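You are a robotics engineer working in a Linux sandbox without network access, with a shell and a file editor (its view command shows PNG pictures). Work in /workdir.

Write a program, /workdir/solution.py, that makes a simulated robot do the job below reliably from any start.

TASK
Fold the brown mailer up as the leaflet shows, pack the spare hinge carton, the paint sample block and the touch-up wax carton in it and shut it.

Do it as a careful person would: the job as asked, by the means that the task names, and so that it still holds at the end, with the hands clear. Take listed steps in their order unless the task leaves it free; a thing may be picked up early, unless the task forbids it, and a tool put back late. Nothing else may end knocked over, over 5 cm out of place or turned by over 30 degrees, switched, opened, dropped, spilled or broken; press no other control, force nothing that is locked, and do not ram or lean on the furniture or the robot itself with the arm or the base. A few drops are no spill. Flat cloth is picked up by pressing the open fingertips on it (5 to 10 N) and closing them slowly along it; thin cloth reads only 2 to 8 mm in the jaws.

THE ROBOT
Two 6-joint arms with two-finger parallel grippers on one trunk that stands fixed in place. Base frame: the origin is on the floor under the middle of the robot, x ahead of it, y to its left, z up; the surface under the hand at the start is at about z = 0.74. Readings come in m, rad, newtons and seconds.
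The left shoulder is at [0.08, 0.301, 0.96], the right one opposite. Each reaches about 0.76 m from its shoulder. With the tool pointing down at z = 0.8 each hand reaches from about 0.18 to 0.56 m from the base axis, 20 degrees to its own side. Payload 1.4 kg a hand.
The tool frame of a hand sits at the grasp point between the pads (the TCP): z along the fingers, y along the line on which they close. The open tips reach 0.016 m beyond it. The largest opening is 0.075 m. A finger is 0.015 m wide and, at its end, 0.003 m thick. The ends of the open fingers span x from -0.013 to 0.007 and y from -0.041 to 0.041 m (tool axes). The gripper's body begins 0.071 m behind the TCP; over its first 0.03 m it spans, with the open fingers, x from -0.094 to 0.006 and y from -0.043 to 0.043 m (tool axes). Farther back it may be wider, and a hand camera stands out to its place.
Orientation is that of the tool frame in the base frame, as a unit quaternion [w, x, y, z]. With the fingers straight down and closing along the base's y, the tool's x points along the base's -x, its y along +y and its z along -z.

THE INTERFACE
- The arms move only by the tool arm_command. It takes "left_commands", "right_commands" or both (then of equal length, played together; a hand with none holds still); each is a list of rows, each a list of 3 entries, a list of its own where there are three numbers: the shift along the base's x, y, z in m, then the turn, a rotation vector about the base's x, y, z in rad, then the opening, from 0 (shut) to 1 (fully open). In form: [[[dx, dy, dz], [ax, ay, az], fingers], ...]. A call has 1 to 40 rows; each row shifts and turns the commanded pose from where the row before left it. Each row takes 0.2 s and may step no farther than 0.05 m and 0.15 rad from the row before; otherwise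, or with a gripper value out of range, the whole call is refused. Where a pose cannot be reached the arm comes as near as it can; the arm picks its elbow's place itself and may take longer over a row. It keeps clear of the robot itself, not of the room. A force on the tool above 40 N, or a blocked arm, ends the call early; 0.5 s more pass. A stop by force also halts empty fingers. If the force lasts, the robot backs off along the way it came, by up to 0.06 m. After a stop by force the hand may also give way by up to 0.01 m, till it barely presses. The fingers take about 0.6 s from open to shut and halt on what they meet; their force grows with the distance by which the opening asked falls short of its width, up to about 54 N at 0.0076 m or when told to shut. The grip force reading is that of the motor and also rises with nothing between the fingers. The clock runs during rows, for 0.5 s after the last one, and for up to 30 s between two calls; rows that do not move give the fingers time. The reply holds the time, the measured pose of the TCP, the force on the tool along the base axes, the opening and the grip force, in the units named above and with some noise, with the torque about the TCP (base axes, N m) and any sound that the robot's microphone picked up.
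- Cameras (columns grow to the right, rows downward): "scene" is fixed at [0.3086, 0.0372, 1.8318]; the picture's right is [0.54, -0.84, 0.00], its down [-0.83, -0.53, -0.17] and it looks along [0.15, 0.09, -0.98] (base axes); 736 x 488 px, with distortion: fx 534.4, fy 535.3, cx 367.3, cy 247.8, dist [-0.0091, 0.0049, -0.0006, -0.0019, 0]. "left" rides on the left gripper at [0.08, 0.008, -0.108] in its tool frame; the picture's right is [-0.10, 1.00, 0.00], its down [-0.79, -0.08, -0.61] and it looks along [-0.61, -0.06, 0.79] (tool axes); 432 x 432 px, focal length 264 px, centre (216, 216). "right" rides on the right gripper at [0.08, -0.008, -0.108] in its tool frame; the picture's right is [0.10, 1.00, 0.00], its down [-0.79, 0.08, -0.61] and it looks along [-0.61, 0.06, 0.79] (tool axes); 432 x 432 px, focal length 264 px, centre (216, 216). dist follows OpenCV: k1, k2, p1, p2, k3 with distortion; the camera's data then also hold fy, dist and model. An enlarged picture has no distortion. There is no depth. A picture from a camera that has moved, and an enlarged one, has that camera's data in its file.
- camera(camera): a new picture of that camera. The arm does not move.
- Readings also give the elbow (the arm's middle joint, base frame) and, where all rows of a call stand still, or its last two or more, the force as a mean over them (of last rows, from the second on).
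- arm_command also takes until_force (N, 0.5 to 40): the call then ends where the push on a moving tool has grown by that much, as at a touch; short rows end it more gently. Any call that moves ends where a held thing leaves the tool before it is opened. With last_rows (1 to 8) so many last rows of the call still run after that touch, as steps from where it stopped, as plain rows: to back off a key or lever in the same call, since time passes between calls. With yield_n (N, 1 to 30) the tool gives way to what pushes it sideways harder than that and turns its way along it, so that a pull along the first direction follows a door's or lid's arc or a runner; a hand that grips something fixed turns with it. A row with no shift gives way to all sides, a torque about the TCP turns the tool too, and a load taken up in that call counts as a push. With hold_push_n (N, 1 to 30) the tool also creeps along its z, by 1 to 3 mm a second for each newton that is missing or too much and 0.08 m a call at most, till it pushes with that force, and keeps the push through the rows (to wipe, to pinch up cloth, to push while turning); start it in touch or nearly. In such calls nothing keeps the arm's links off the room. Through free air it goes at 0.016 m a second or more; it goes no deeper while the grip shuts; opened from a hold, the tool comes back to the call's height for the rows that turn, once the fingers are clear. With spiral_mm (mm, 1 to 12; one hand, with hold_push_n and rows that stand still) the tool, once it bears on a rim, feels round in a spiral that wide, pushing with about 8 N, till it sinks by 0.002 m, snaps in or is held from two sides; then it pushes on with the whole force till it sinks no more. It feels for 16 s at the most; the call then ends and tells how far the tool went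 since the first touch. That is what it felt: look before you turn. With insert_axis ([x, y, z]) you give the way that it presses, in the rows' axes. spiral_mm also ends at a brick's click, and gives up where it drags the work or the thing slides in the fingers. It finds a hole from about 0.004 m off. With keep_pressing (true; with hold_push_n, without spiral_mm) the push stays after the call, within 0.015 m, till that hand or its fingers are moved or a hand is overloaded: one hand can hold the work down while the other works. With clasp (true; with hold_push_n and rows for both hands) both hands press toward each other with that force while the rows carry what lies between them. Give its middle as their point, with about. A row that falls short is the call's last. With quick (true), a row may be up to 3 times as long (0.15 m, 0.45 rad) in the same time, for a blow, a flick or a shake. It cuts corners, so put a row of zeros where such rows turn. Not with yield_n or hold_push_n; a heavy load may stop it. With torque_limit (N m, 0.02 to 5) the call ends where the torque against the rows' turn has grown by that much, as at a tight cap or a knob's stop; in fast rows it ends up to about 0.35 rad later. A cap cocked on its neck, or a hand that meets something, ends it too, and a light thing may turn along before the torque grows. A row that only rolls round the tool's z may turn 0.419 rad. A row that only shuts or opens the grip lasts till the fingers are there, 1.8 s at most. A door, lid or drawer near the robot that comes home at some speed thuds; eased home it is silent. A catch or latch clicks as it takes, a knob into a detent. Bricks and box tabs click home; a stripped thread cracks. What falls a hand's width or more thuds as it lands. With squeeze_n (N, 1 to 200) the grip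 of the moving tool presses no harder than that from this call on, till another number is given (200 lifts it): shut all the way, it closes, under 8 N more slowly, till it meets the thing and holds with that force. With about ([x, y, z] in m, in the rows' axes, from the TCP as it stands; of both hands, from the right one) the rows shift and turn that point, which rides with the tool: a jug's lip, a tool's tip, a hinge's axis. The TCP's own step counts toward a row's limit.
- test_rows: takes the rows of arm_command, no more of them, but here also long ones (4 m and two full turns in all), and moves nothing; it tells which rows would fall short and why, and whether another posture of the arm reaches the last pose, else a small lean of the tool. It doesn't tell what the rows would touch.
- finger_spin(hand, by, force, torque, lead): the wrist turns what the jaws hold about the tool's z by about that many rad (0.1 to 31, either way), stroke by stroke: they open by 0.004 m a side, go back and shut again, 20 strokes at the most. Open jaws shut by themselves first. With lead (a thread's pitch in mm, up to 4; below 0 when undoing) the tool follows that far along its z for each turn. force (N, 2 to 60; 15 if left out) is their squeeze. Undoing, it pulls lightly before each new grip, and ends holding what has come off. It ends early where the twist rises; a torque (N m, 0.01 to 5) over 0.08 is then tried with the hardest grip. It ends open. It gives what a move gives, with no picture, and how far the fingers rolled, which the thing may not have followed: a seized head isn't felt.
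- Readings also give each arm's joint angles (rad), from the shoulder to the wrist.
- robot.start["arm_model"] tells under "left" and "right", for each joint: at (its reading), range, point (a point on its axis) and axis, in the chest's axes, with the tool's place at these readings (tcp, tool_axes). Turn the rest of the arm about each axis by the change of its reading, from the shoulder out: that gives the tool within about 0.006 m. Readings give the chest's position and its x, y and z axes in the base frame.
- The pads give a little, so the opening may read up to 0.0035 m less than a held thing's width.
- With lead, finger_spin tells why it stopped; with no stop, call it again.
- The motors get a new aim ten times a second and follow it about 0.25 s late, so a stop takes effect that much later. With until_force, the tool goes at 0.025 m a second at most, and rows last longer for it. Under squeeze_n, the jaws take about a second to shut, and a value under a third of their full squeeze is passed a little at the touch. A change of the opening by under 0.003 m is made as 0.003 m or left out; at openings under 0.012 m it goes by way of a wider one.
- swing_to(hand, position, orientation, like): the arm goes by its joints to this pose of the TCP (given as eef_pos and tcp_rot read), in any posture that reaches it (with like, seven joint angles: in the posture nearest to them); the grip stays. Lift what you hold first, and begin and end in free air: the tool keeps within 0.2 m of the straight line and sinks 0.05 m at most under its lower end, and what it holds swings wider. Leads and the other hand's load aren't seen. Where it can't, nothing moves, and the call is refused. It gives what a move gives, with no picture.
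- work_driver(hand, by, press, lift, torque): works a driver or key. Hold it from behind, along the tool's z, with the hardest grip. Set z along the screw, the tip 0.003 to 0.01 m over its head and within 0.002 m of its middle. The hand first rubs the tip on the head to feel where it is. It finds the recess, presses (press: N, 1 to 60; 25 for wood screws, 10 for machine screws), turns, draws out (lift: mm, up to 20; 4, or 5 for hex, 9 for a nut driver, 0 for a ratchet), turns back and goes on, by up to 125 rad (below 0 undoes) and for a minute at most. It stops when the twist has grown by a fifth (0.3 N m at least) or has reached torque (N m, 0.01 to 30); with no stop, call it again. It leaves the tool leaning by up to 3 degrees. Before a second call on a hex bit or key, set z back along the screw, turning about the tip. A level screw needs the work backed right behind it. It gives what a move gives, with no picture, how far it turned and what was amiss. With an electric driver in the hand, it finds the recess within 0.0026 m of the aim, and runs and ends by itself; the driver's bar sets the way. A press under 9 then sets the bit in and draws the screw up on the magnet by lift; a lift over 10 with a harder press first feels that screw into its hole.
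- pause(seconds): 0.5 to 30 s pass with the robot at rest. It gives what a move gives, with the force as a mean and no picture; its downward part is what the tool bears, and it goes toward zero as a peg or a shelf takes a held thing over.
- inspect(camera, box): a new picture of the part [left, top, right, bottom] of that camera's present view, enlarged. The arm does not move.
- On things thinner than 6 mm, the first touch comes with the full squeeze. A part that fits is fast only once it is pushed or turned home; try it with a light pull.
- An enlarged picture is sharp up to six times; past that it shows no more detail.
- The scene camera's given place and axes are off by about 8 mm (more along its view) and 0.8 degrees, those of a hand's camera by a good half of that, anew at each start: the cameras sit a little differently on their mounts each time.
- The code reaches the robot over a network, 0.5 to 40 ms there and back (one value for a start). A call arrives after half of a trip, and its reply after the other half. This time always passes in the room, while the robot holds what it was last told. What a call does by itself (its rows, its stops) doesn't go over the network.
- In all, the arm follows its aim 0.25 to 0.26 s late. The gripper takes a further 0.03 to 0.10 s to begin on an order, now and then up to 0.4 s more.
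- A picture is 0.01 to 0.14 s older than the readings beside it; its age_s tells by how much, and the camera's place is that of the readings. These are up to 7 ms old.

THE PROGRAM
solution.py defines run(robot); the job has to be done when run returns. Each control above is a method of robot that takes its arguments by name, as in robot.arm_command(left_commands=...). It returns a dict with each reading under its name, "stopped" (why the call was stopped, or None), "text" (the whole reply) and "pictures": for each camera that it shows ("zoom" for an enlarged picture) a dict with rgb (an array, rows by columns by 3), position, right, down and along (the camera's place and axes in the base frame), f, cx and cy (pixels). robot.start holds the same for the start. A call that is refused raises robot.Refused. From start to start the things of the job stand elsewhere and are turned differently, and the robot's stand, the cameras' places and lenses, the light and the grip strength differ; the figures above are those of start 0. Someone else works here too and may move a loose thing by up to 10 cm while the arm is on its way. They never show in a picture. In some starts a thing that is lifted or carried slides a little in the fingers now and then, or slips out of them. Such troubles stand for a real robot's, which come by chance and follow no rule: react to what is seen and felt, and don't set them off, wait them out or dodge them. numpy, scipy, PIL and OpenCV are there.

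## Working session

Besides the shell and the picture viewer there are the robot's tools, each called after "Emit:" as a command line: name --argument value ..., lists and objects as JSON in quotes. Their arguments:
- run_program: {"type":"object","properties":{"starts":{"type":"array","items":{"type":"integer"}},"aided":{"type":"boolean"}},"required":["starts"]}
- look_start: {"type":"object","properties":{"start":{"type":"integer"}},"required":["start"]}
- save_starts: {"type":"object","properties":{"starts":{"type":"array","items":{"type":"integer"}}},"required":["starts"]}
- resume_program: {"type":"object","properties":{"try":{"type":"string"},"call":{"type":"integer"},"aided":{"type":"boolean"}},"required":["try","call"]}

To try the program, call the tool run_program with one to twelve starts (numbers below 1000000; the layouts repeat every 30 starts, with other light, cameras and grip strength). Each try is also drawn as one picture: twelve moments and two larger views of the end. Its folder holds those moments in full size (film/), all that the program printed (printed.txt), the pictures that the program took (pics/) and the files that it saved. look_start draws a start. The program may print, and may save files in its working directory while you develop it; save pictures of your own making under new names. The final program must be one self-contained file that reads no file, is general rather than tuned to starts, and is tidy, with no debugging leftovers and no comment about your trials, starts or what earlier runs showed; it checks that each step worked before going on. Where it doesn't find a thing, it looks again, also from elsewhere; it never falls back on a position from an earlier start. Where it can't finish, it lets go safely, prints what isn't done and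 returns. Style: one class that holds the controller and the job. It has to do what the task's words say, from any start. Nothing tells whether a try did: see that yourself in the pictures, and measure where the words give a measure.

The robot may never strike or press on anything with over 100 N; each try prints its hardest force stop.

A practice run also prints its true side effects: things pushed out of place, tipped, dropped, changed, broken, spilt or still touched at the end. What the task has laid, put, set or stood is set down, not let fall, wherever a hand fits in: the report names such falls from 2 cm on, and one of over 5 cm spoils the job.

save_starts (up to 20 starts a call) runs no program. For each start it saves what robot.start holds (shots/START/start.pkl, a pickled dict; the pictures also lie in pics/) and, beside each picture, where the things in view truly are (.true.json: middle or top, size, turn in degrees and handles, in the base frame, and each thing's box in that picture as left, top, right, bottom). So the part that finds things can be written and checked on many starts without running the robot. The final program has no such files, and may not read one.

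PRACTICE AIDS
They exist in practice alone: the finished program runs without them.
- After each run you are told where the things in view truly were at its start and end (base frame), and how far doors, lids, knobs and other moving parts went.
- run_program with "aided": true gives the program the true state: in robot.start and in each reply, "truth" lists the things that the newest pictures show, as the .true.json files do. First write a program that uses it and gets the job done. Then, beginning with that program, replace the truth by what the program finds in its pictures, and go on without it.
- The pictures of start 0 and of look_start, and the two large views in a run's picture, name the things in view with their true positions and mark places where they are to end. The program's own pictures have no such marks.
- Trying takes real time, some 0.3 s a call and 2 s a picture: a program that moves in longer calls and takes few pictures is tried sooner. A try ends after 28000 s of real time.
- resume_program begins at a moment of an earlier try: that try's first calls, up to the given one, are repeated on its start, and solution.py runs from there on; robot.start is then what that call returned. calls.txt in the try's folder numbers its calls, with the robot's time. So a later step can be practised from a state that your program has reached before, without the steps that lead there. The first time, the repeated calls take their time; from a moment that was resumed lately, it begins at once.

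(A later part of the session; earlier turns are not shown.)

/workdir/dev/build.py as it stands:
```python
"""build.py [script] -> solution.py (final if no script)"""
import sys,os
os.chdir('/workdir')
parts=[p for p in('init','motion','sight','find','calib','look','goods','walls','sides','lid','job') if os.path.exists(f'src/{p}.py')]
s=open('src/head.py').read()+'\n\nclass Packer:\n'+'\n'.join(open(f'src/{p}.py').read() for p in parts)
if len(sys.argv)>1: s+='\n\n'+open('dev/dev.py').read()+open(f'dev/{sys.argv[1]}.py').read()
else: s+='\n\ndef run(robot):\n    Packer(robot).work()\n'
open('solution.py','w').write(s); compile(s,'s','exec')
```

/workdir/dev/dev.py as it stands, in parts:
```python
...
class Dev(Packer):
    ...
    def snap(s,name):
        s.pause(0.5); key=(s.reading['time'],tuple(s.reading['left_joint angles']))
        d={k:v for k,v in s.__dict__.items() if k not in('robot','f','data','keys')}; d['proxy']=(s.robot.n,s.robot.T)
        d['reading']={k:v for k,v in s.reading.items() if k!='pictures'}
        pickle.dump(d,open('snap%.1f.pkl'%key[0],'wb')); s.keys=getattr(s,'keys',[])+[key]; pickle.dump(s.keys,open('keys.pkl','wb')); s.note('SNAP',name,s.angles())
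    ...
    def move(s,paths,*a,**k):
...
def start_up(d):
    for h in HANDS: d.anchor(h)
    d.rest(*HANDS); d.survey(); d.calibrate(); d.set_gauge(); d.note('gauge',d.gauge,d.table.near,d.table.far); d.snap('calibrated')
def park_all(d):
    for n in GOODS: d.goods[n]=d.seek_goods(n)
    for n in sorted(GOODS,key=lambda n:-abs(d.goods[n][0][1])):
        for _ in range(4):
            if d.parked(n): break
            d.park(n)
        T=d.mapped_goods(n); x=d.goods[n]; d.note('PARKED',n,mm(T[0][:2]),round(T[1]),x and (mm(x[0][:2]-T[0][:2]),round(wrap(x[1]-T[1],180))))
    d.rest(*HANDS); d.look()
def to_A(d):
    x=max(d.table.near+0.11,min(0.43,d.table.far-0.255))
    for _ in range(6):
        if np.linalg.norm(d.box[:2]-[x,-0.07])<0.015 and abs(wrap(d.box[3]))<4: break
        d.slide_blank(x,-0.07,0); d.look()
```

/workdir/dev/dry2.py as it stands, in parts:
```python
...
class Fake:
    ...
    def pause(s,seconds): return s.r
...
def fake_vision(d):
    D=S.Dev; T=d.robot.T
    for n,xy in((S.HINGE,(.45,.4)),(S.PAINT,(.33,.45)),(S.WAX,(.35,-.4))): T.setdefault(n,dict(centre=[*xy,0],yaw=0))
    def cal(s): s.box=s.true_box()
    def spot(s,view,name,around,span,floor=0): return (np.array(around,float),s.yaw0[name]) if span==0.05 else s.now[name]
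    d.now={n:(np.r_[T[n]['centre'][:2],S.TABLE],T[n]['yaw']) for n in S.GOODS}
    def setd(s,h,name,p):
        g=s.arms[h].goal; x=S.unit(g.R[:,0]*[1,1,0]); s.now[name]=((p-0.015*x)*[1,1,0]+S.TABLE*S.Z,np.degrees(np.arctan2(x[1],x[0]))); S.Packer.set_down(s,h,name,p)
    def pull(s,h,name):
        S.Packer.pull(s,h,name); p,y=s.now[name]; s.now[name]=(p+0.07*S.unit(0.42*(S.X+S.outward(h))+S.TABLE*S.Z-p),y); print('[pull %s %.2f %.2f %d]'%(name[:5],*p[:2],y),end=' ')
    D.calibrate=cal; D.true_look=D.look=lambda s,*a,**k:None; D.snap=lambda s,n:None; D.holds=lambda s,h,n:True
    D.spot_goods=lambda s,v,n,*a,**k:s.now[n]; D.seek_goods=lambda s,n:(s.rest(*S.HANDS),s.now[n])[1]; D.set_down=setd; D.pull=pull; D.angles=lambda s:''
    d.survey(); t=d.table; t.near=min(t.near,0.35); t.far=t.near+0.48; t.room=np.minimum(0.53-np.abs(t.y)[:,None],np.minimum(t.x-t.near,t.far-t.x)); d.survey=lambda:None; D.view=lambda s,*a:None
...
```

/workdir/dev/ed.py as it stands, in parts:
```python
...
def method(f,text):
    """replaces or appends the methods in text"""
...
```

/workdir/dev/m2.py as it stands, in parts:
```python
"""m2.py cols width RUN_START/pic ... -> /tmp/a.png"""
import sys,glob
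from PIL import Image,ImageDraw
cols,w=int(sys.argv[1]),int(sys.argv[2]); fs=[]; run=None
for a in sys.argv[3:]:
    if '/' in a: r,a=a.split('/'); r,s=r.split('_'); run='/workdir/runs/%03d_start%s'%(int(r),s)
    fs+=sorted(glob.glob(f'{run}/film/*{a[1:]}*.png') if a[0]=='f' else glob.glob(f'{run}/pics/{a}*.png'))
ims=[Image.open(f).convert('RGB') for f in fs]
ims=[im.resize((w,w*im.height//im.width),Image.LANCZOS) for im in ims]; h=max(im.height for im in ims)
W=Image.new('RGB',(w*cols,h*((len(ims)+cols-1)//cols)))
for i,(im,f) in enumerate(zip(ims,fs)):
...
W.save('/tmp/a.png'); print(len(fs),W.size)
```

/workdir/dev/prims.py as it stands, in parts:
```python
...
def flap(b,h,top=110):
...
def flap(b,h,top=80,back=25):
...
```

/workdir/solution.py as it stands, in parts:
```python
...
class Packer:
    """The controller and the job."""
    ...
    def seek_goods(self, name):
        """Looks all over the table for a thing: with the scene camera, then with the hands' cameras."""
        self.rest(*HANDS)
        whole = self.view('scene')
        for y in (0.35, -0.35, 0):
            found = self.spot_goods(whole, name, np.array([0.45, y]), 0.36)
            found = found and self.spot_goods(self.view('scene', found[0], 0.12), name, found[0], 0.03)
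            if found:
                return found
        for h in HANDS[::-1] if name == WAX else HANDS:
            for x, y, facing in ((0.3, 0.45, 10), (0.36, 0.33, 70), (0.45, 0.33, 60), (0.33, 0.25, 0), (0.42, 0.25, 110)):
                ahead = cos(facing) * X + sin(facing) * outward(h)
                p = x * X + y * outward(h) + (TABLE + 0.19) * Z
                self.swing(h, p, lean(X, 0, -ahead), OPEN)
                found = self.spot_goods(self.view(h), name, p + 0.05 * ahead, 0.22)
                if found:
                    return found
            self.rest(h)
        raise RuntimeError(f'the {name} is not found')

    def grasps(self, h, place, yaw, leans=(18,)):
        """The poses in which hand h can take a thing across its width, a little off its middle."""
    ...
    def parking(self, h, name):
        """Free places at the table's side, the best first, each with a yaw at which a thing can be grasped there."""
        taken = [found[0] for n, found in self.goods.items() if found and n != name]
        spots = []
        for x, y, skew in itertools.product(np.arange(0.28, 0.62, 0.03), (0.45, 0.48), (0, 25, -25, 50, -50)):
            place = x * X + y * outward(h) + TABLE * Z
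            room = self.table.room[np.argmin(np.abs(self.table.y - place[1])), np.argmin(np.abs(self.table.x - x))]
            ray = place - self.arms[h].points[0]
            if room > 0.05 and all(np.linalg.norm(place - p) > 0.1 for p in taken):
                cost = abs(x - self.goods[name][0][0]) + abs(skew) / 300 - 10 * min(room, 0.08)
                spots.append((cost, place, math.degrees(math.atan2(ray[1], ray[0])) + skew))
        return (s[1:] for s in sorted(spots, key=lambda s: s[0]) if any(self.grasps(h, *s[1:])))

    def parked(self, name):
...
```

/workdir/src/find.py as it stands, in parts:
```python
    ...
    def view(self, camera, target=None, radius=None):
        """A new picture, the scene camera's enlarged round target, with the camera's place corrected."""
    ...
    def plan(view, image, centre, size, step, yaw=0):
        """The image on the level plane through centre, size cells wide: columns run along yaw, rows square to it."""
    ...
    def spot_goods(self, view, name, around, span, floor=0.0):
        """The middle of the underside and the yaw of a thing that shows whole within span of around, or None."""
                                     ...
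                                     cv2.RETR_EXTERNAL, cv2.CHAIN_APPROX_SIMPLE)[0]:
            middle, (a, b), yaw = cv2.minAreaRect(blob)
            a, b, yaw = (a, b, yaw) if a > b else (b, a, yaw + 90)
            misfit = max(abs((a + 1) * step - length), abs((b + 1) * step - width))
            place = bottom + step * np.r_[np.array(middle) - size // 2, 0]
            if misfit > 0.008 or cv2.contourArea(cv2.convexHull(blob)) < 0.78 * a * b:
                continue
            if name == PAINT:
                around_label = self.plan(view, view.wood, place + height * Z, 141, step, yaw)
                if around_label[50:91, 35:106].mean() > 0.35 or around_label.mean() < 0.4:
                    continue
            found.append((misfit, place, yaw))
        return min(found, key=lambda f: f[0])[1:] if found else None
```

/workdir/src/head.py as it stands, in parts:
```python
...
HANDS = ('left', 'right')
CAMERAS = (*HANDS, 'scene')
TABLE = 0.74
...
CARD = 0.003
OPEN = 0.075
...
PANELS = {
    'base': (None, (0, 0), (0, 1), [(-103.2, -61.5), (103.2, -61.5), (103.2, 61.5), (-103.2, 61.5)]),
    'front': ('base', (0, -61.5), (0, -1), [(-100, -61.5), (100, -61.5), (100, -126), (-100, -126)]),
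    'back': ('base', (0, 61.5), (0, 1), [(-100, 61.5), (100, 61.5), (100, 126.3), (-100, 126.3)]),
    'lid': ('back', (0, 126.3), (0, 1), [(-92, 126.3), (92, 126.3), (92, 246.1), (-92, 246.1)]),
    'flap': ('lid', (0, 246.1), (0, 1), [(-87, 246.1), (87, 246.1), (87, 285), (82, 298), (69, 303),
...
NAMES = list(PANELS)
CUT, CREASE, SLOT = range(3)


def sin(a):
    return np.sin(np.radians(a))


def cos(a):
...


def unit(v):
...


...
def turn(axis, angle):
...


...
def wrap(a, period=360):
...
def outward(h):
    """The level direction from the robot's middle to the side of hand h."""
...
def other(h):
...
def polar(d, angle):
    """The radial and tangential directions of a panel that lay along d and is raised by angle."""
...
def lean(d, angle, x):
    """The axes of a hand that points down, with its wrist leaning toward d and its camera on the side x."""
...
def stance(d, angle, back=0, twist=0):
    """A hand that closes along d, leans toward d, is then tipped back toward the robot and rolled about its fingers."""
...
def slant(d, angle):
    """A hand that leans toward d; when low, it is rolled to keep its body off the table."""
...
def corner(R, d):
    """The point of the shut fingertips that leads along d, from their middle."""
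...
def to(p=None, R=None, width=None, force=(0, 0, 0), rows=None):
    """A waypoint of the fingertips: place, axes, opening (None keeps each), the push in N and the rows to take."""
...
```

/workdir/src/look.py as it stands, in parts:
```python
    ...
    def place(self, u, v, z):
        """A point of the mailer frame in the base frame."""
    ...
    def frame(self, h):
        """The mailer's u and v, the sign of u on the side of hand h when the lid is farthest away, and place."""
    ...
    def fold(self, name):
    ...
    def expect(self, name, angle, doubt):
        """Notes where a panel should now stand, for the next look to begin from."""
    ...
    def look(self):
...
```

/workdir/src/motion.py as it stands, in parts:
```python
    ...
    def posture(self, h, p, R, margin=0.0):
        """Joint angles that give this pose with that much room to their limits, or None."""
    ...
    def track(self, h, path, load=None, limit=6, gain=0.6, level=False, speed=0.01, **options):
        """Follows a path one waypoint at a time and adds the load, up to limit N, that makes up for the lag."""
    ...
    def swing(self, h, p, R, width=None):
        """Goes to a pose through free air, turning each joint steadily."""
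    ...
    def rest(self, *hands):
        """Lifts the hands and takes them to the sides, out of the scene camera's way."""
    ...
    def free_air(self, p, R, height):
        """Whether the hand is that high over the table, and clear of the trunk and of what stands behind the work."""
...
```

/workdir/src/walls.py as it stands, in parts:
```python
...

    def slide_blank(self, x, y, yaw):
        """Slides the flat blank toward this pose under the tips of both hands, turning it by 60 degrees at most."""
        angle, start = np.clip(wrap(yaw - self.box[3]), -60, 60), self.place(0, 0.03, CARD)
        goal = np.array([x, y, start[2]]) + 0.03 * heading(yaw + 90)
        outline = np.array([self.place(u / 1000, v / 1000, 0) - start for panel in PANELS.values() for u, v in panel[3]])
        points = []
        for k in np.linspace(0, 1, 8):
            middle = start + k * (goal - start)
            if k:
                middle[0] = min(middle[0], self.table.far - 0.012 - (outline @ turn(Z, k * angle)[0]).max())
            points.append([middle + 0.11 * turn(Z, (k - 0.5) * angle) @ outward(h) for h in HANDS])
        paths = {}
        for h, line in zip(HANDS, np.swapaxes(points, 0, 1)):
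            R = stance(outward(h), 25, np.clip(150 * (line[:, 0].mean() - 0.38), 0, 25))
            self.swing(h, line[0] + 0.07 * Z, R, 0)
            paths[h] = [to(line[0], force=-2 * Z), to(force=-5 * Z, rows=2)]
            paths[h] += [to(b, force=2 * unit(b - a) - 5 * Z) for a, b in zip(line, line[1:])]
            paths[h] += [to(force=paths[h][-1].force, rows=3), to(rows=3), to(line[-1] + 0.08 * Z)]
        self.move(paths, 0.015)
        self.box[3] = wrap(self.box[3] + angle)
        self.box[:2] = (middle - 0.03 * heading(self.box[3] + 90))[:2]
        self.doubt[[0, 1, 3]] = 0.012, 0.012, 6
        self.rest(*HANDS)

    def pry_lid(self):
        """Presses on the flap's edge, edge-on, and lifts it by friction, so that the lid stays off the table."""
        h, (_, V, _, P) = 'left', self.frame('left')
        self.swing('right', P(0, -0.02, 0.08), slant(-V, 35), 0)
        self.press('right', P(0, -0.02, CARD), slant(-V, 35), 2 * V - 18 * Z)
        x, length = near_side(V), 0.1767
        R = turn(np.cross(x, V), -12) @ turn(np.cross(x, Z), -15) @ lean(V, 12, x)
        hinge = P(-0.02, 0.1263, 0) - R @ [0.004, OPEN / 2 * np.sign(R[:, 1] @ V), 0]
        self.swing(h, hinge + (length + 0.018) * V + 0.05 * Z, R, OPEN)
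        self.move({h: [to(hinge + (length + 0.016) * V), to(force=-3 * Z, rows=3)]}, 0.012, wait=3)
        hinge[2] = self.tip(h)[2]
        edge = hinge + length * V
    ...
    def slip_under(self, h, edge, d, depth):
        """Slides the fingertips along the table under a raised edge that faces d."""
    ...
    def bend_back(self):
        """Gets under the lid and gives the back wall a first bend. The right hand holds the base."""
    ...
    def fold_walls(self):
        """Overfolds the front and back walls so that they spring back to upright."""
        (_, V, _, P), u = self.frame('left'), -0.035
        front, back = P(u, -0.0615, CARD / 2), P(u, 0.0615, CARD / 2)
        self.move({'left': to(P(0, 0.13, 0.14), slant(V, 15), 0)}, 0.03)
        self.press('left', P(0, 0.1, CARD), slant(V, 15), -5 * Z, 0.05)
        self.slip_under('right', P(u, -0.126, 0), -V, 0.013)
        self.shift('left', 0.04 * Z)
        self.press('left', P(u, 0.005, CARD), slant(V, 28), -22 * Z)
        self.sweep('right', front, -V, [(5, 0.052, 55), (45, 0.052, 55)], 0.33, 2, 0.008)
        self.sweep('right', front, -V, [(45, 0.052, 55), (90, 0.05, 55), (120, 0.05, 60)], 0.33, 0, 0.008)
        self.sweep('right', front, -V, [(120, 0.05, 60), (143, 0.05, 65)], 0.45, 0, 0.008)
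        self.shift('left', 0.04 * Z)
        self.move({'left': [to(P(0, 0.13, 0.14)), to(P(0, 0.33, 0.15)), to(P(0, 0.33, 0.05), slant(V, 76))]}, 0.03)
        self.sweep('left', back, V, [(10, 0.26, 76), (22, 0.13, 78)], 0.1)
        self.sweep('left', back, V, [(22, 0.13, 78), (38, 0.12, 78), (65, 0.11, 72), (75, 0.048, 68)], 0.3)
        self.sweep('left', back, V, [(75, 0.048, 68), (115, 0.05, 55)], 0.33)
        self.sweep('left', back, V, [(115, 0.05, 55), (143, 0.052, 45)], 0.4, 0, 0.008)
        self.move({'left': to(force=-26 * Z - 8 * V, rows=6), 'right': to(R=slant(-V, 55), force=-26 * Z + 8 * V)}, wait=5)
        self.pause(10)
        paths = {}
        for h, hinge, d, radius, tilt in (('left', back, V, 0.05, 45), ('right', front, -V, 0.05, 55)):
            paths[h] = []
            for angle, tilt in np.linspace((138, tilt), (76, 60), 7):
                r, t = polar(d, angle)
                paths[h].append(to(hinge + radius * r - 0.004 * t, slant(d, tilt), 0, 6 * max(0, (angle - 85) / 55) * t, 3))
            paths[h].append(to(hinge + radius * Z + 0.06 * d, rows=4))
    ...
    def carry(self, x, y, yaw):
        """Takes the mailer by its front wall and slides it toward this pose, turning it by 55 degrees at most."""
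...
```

View /workdir/runs/117_start4/film.png

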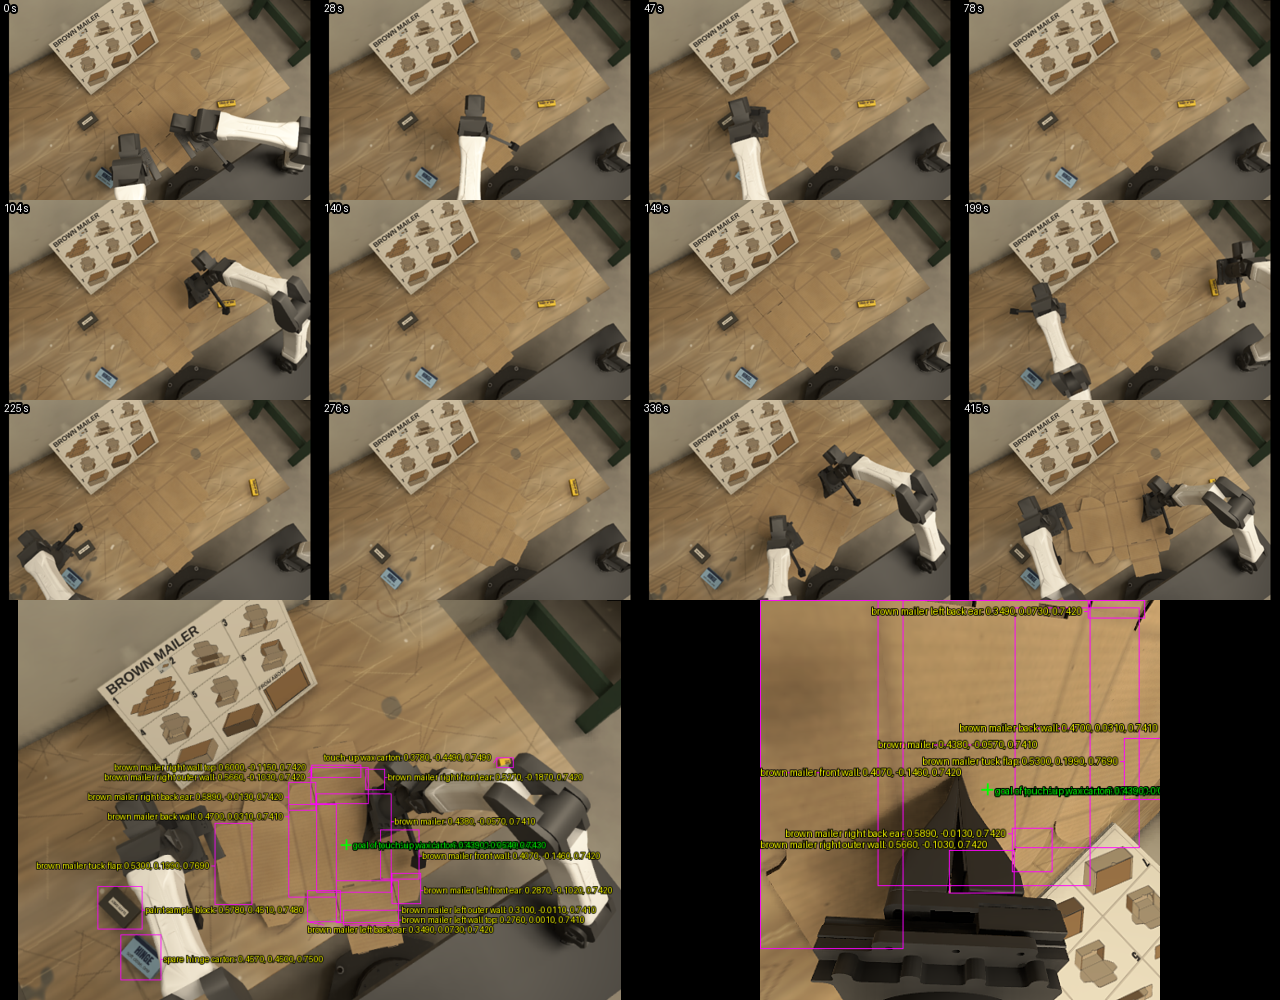

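```bash
cd /workdir; python3 - <<'EOF'
import sys; sys.path.insert(0,'dev'); from ed import *
sub('find','''                around_label = self.plan(view, view.wood, place + height * Z, 141, step, yaw)
                if around_label[50:91, 35:106].mean() > 0.35 or around_label.mean() < 0.4:''','''                around_label = self.plan(view, view.tint, place + height * Z, 141, step, yaw)
                if (around_label[50:91, 35:106] < 0.1).mean() > 0.35 or (around_label < 0.15).mean() < 0.35:''')
sub('goods','''            for x, y, facing in ((0.3, 0.45, 10), (0.36, 0.33, 70), (0.45, 0.33, 60), (0.33, 0.25, 0), (0.42, 0.25, 110)):
                ahead = cos(facing) * X + sin(facing) * outward(h)
                p = x * X + y * outward(h) + (TABLE + 0.19) * Z
                self.swing(h, p, lean(X, 0, -ahead), OPEN)
                found = self.spot_goods(self.view(h), name, p + 0.05 * ahead, 0.22)
''','''            for x, y in ((0.27, 0.5), (0.38, 0.5), (0.48, 0.45), (0.5, 0.3), (0.38, 0.25), (0.28, 0.22)):
                p = x * X + y * outward(h) + (TABLE + 0.18) * Z
                self.swing(h, p, lean(X, 0, -X), 0)
                found = self.spot_goods(self.view(h), name, p, 0.22)
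''','''if any(self.grasps(h, *s[1:])))''','''
                if all(any(self.grasps(h, s[1] + slack * X, s[2])) for slack in (-0.02, 0.015)))'''.lstrip(' '),"key=lambda s: s[0]) \n","key=lambda s: s[0])\n")
method('walls','''
    def slide_blank(self, x, y, yaw):
        """Slides the flat blank toward this pose under the tips of both hands, as far as they reach in one go."""
        outline = np.array([self.place(u / 1000, v / 1000, 0) for panel in PANELS.values() for u, v in panel[3]])
        centre, whole, plans = self.place(0, 0, 0), wrap(yaw - self.box[3]), []
        for limit, pair in itertools.product((70, 50, 30, 15), HOLDS):
            angle, poses = np.clip(whole, -limit, limit), []
            for k in np.linspace(0, 1, 8):
                Q = turn(Z, k * angle)
                shift = centre + k * min(1, limit / 30) * ([x, y, TABLE] - centre) - Q @ centre
                shift[0] = min(shift[0], self.table.far - 0.012 - (outline @ Q[0]).max()) if k else 0
                poses.append((Q, shift))
            lines = np.array([[Q @ self.place(u, v, CARD) + shift for Q, shift in poses] for u, v in pair])
            lines = lines[np.argsort(-lines[:, 4, 1])]
            cost = np.abs(lines[0, :, 0] - lines[1, :, 0]).max() - abs(angle) / 100
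            if lines[..., 0].min() > max(0.25, self.table.near + 0.01) and (lines[0, :, 1] - lines[1, :, 1]).min() > 0.16:
                plans.append((cost, angle, poses[-1], lines))
        for _, angle, (Q, shift), lines in sorted(plans, key=lambda plan: plan[0]):
            axes = [stance(outward(h), 20, np.clip(150 * (line[:, 0].mean() - 0.36), 0, 30)) for h, line in zip(HANDS, lines)]
            if all(self.free_air(p, R, 0) and self.posture(h, p + z * Z, R, 0.05) is not None
                   for h, line, R in zip(HANDS, lines, axes) for p in line[::7] for z in (0, 0.07)):
                break
        else:
            raise RuntimeError('the flat mailer is out of reach')
        paths = {}
        for h, line, R in zip(HANDS, lines, axes):
            self.swing(h, line[0] + 0.07 * Z, R, 0)
            paths[h] = [to(line[0], force=-2 * Z), to(force=-4 * Z, rows=2)]
            paths[h] += [to(b, force=3 * unit(b - a) - 4 * Z) for a, b in zip(line, line[1:])]
            paths[h] += [to(force=paths[h][-1].force, rows=3), to(rows=3), to(line[-1] + 0.07 * Z)]
        self.move(paths, 0.015)
        self.box[[0, 1, 3]] = *(Q @ centre + shift)[:2], wrap(self.box[3] + angle)
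        self.doubt[[0, 1, 3]] = 0.012, 0.012, 6
        self.rest(*HANDS)
''')
sub('head',"CUT, CREASE, SLOT = range(3)\n","""CUT, CREASE, SLOT = range(3)

# Pairs of points (u, v) on small panels far apart, where fingertips can slide and turn the flat blank.
HOLDS = [((-r, 0), (r, 0)) for r in (0.2, 0.14)] + [((s * u, v), (-s * a, -0.092)) for s in (-1, 1) for u, v, a in (
    (0.128, 0.092, 0.128), (0.118, 0.19, 0.128), (0.06, 0.27, 0.125), (0.06, 0.27, 0.075), (-0.06, 0.27, 0.075))]
""")
sub('walls',"""        self.shift('left', 0.04 * Z)
        self.move({'left': [to(P(0, 0.13, 0.14)),""","""        self.move({'right': to(force=3 * V - 12 * Z, rows=3)})
        self.shift('left', 0.04 * Z)
        self.move({'left': [to(P(0, 0.13, 0.14)),""","to(force=-26 * Z - 8 * V, rows=6), 'right': to(R=slant(-V, 55), force=-26 * Z + 8 * V)","to(force=-16 * Z - 5 * V, rows=6), 'right': to(R=slant(-V, 55), force=-20 * Z + 6 * V)")
sub('dev/dev.py',"for _ in range(6):\n        if np.linalg.norm(d.box[:2]-[x,-0.07])<0.015 and abs(wrap(d.box[3]))<4: break","for _ in range(10):\n        if np.linalg.norm(d.box[:2]-[x,-0.07])<0.015 and abs(wrap(d.box[3]))<5: break")
sub('dev/dry2.py',"D.calibrate=cal;","sb=S.Packer.slide_blank; D.slide_blank=lambda s,*a:(print('/',end=''),sb(s,*a)); D.calibrate=cal;")
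EOF
cat > src/sides.py <<'EOF'
    # ---- Folding the ears and the side walls; the lid lies farthest away ----

    def hold_base(self, h, force=15):
        """Holds the mailer down with the fingertips inside it."""
        U, V, s, P = self.frame(h)
        p = P(s * 0.03, -0.012, CARD)
        self.swing(h, p - 0.036 * V + 0.1 * Z, stance(s * U, 9, 20), 0)
        load = self.track(h, [to(p + 0.025 * Z - 0.009 * V), to(p + 0.006 * Z - 0.002 * V, rows=3)], level=True, speed=0.02)
        self.move({h: [to(p, force=load - 3 * Z, rows=2), to(force=load - force * Z, rows=3)]})

    def leave_base(self, h):
        V = self.frame(h)[1]
        self.shift(h, 0.025 * Z - 0.009 * V, 0.075 * Z - 0.027 * V, speed=0.02)
        self.stand_by(h)

    def stand_by(self, h):
        """Takes a hand up beside the mailer."""
        U, _, s, P = self.frame(h)
        self.move({h: to(P(s * 0.26, -0.07, 0.15), stance(s * U, 10, 10))}, 0.04, 0.14)

    def fold_ear(self, h, wall):
        """Overfolds the ear of the front or back wall on the side of hand h. The other hand holds the base."""
        U, V, s, P = self.frame(h)
        name, back = f'{wall} ear{SIDE[h]}', wall == 'back'
        d, inward = s * U, -V if back else V

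        def behind(angle, force, gap=0.0):
            r, t = cos(angle) * d + sin(angle) * inward, cos(angle) * inward - sin(angle) * d
            if back:
                R = stance(d, np.interp(angle, [0, 75, 110, 170], [45, 40, 38, 10]), np.interp(angle, [0, 45, 90, 120], [0, 15, 38, 52]),
                           s * np.interp(angle, [0, 60, 110, 140], [20, 38, 38, 20]))
            else:
                R = stance(d, np.interp(angle, [0, 75, 110, 150], [35, 40, 40, 36]), np.interp(angle, [0, 45, 110, 160], [28, 25, 2, -10]),
                           s * np.interp(angle, [0, 45, 90, 150], [72, 65, 42, 58]))
            hinge = P(s * 0.1, 0, 0.022) - np.interp(angle, [90, 170], [0.0635, 0.066]) * inward
            radius = np.interp(angle, [100, 150], [0.036, 0.042])
            return to(hinge + radius * r - (CARD / 2 + gap) * t - corner(R, t), R, 0, force * t)

        first = min(self.fold(name), 70)
        start, last = behind(first, 0, 0.02), 146 if back else 175
        self.move({h: [to(start.p + 0.06 * d + 0.08 * Z, start.R, 0), to(start.p + 0.05 * d + 0.01 * Z), start]}, 0.03, 0.14)
        angles = np.linspace(first, last, round((last - first) / 13.5) + 1)
        self.track(h, [behind(a, 2 * min(1, (a - first) / 25)) for a in angles], limit=4, gain=0.5)
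        if back:
            self.pause(10)
        self.move({h: [behind(145, 1.8), behind(130, 1.2), behind(110, 0.6), behind(90, 0), behind(80, 0, 0.008)]}, 0.008, wait=1)
        p = self.arms[h].goal.p
        self.move({h: [to(p + 0.04 * d + 0.01 * Z), to(p + 0.06 * d + 0.08 * Z - 0.03 * V)]}, 0.03)
        self.expect(name, 88, 7)
        self.expect(wall, 78, 6)

    def lift_side(self, h):
        """Tips the mailer by its front wall, so that hand h gets under the flat side flap."""
        U, V, s, P = self.frame(h)
        o, u = other(h), -s * 0.04
        self.swing(o, P(u, -0.071, 0.112), lean(-V, 6, -s * U), 0.045)
        self.move({o: [to(P(u, -0.071, 0.042)), to(width=0, rows=6)]}, 0.015, squeeze_n=15)
        self.move({o: [to(P(u, -0.0615, 0.042)), to(P(u, -0.058, 0.075))]}, 0.01, wait=2)
        self.slip_under(h, P(s * 0.2377, -0.02, 0), s * U, 0.02)
        self.move({o: [to(P(u, -0.0615, 0.046)), to(P(u, -0.0615, 0.042), force=-4 * Z, rows=4)]}, 0.015, wait=1)
        self.move({o: [to(width=OPEN / 2, rows=4), to(P(u, -0.071, 0.112))]}, 0.015)

    def roll_side(self, h):
        """Raises the outer wall with the inner finger and rolls the top and the inner wall over the ears."""
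        U, _, s, P = self.frame(h)
        d, foot, top = s * U, P(s * 0.1032, -0.005, CARD / 2), P(s * 0.1015, -0.005, 0.067)

        def behind(hinge, angle, radius, tilt, back, force, width, push=0.0):
            (r, t), R = polar(d, angle), stance(d, tilt, back)
            return to(hinge + radius * r - 0.004 * t + width / 2 * R[:, 1] * np.sign(R[:, 1] @ d), R, width, force * t - push * r)

        def astride(u, z, width, tilt, force):
            R = stance(d, tilt, 20)
            return to(P(s * u, -0.005, z) - width / 2 * R[:, 1] * np.sign(R[:, 1] @ d), R, width, force)

        self.move({h: [behind(foot, a, 0.112, 55 - a / 6, a / 6, 2 * min(1, a / 18), 0.05 * np.clip((a - 15) / 45, 0, 1))
                       for a in range(6, 61, 6)]}, 0.012, wait=1)
        self.move({h: [behind(foot, a, 0.112, 45, 10, 2, 0.05, (a - 60) / 30) for a in (70, 80, 90)]}, 0.012, wait=1)
        self.move({h: [behind(top, 90 + a, 0.044, 45 - a / 5, 10 + a / 7, 2 + a / 30, min(0.07, 0.05 + 0.0004 * a))
                       for a in range(10, 71, 10)]}, 0.008, wait=2)
        self.move({h: [astride(0.12, 0.045, 0.066, 26, -3 * d - 3 * Z), astride(0.112, 0.045, 0.054, 15, -3 * d - 4 * Z),
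                       astride(0.105, 0.045, 0.042, 5, -2 * d - 5 * Z)]}, 0.005, 0.06, wait=2)
        self.move({h: astride(0.105, 0.035, 0.037, 0, -2 * d - 6 * Z)}, 0.003, wait=2)

    def lock_side(self, h):
        """Pinches the double wall flat and slides the grip down it, so that the tabs drop into their slots."""
        U, _, s, P = self.frame(h)
        d = s * U

        def astride(z, width, tilt, force=0, rows=3):
            R = stance(d, tilt, 20)
            p = P(s * (0.105 - (0.066 - z) * sin(tilt) / cos(tilt)), -0.005, z)
            return to(p - width / 2 * R[:, 1] * np.sign(R[:, 1] @ d), R, width, -force * Z, rows)

        self.move({h: [astride(0.025, 0.038, -8, 3, 5), astride(0.018, 0.036, -14, 2, 5)]}, wait=1, squeeze_n=200)
        self.move({h: [astride(0.018, 0.028, -12), astride(0.018, 0.02, -8), astride(0.018, 0.014, -4),
                       to(astride(0.018, 0.01, 0).p, stance(d, 0, 20), 0, rows=4)]}, wait=3)
        for force in (8, 14, 22):
            self.move({h: to(force=-force * Z, rows=4)}, wait=2, squeeze_n=5)
        self.move({h: [to(width=0.03, force=-8 * Z, rows=3), to(rows=3), to(P(s * 0.1, -0.03, 0.1))]}, 0.02, squeeze_n=200)

    def seat_side(self, h):
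        """Presses the double wall's top home with the flank of the fingers."""
        U, _, s, P = self.frame(h)
        R = stance(s * U, 55, 22)
        p = P(s * 0.097, -0.012, 0.076) + 0.018 * R[:, 2]
        self.move({h: to(p + 0.022 * Z, R, 0)})
        self.track(h, [to(p + 0.012 * Z), to(p + 0.006 * Z)], level=True)
        self.move({h: [to(p, force=-8 * Z, rows=4), to(force=-20 * Z, rows=4)]}, wait=2, behind=0.018)
        self.move({h: [to(rows=4), to(p + 0.032 * Z)]}, 0.015, behind=0.018)
        self.stand_by(h)
        for name in ('outer', 'top', 'inner'):
            self.expect(name + SIDE[h], 90, 5)
EOF
python3 - <<'EOF'
import sys; sys.path.insert(0,'dev'); from ed import *
sub('head',"CAMERAS = ","SIDE = {'left': '-', 'right': '+'}\nCAMERAS = ")
EOF
cat >> dev/dev.py <<'EOF'
def to_B(d):
    x=max(0.405,d.table.near+0.075)
    d.rest('left'); d.carry(x,-0.02,-90); d.look(); d.carry(x,0,-90); d.rest('right'); d.look()
def ears(d):
    for h in('right','left'):
        d.hold_base(other(h)); d.fold_ear(h,'back'); d.fold_ear(h,'front'); d.stand_by(h); d.leave_base(other(h)); d.look()
def side(d,h):
    d.lift_side(h); d.hold_base(other(h),18); d.roll_side(h); d.leave_base(other(h)); d.lock_side(h); d.look(); d.seat_side(h); d.look()
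EOF
cat > dev/n3.py <<'EOF'
def main(d):
    Dev.look=Dev.true_look
    start_up(d); park_all(d); d.snap('parked'); to_A(d); d.snap('A')
    d.pry_lid(); d.look(); d.bend_back(); d.look(); d.snap('bent'); d.fold_walls(); d.look(); d.snap('walls'); print(d.angles())
    to_B(d); d.snap('B'); ears(d); d.snap('ears'); print(d.angles())
    side(d,'right'); d.snap('side1'); print(d.angles()); side(d,'left'); d.snap('side2'); print(d.angles())
EOF
python3 dev/build.py n3;  python3 dev/dry2.py all
```

```text
0: //ok 386 s 
1: ///ok 405 s 
2: ///ok 403 s 
3: /ok 351 s 
4: [pull paint 0.64 0.28 97] [pull paint 0.58 0.32 97] ///ok 454 s 
5: ///ok 390 s 
6: //RuntimeError('the flat mailer is out of reach') slide_blank<<lambda><to_A 0.18 0.66
7: ////ok 418 s 
8: //ok 374 s 
9: //ok 368 s 
10: //ok 356 s 
11: /ok 350 s 
12: ///ok 399 s 
13: ///ok 393 s 
14: [pull spare 0.25 0.33 -33] /ok 356 s 
15: ///ok 410 s 
16: /ok 322 s 
17: //ok 376 s 
18: /RuntimeError('the flat mailer is out of reach') slide_blank<<lambda><to_A 0.32 0.79
19: [pull spare 0.28 0.45 -152] /////ok 466 s 
20: ///ok 390 s 
21: /ok 348 s 
22: ///ok 398 s 
23: [pull spare 0.68 0.29 179] //ok 399 s 
24: [pull paint 0.23 0.18 -112] ///RuntimeError('the flat mailer is out of reach') slide_blank<<lambda><to_A 0.18 0.66
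25: //ok 376 s 
26: /RuntimeError('the flat mailer is out of reach') slide_blank<<lambda><to_A 0.35 0.83
27: [pull spare 0.67 0.31 -165] //ok 379 s 
28: /ok 355 s 
29: ////ok 417 s 
```

```bash
cd /workdir; python3 - <<'EOF'
import sys,re; sys.path.insert(0,'dev'); from ed import *
s=open('src/head.py').read(); a=s.index('# Pairs of points'); b=s.index('\n\n\ndef sin')
s=s[:a]+"""# Points (u, v) near the rim of the flat blank, where fingertips can slide and turn it.
HOLDS = [(s * u, v) for s in (-1, 1) for u, v in (
    (0.2, 0), (0.135, 0), (0.128, 0.092), (0.128, -0.092), (0.118, 0.19), (0.06, 0.27), (0.07, -0.095))]"""+s[b:]
open('src/head.py','w').write(s)
sub('walls',"itertools.product((70, 50, 30, 15), HOLDS)","itertools.product((70, 50, 30, 15), itertools.combinations(HOLDS, 2))",
"""            cost = np.abs(lines[0, :, 0] - lines[1, :, 0]).max() - abs(angle) / 100
            if lines[..., 0].min() > max(0.25, self.table.near + 0.01) and (lines[0, :, 1] - lines[1, :, 1]).min() > 0.16:
                plans.append((cost, angle, poses[-1], lines))""","""            apart = (lines[0, :, 1] - lines[1, :, 1]).min()
            if lines[..., 0].min() > max(0.25, self.table.near + 0.01) and apart > 0.16:
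                plans.append((-apart - abs(angle) / 150 - limit / 1e4, angle, poses[-1], lines))""")
EOF
python3 dev/build.py n3;  time python3 dev/dry2.py all | tr '\n' ' '
```

```text
0: //ok 385 s  1: ///ok 405 s  2: //ok 381 s  3: /ok 351 s  4: [pull paint 0.64 0.28 97] [pull paint 0.58 0.32 97] ///ok 454 s  5: ///ok 388 s  6: ///ok 401 s  7: //ok 375 s  8: //ok 373 s  9: //ok 365 s  10: /ok 333 s  11: /ok 350 s  12: //ok 377 s  13: //ok 372 s  14: [pull spare 0.25 0.33 -33] /ok 356 s  15: //ok 388 s  16: /ok 321 s  17: /ok 349 s  18: //ok 383 s  19: [pull spare 0.28 0.45 -152] ///ok 421 s  20: ///ok 391 s  21: /ok 348 s  22: ///ok 394 s  23: [pull spare 0.68 0.29 179] //ok 401 s  24: [pull paint 0.23 0.18 -112] ////ok 451 s  25: //ok 375 s  26: ///ok 410 s  27: [pull spare 0.67 0.31 -165] //ok 378 s  28: /ok 355 s  29: ///ok 393 s  
real	2m5.770s
user	2m4.466s
sys	0m0.172s
```

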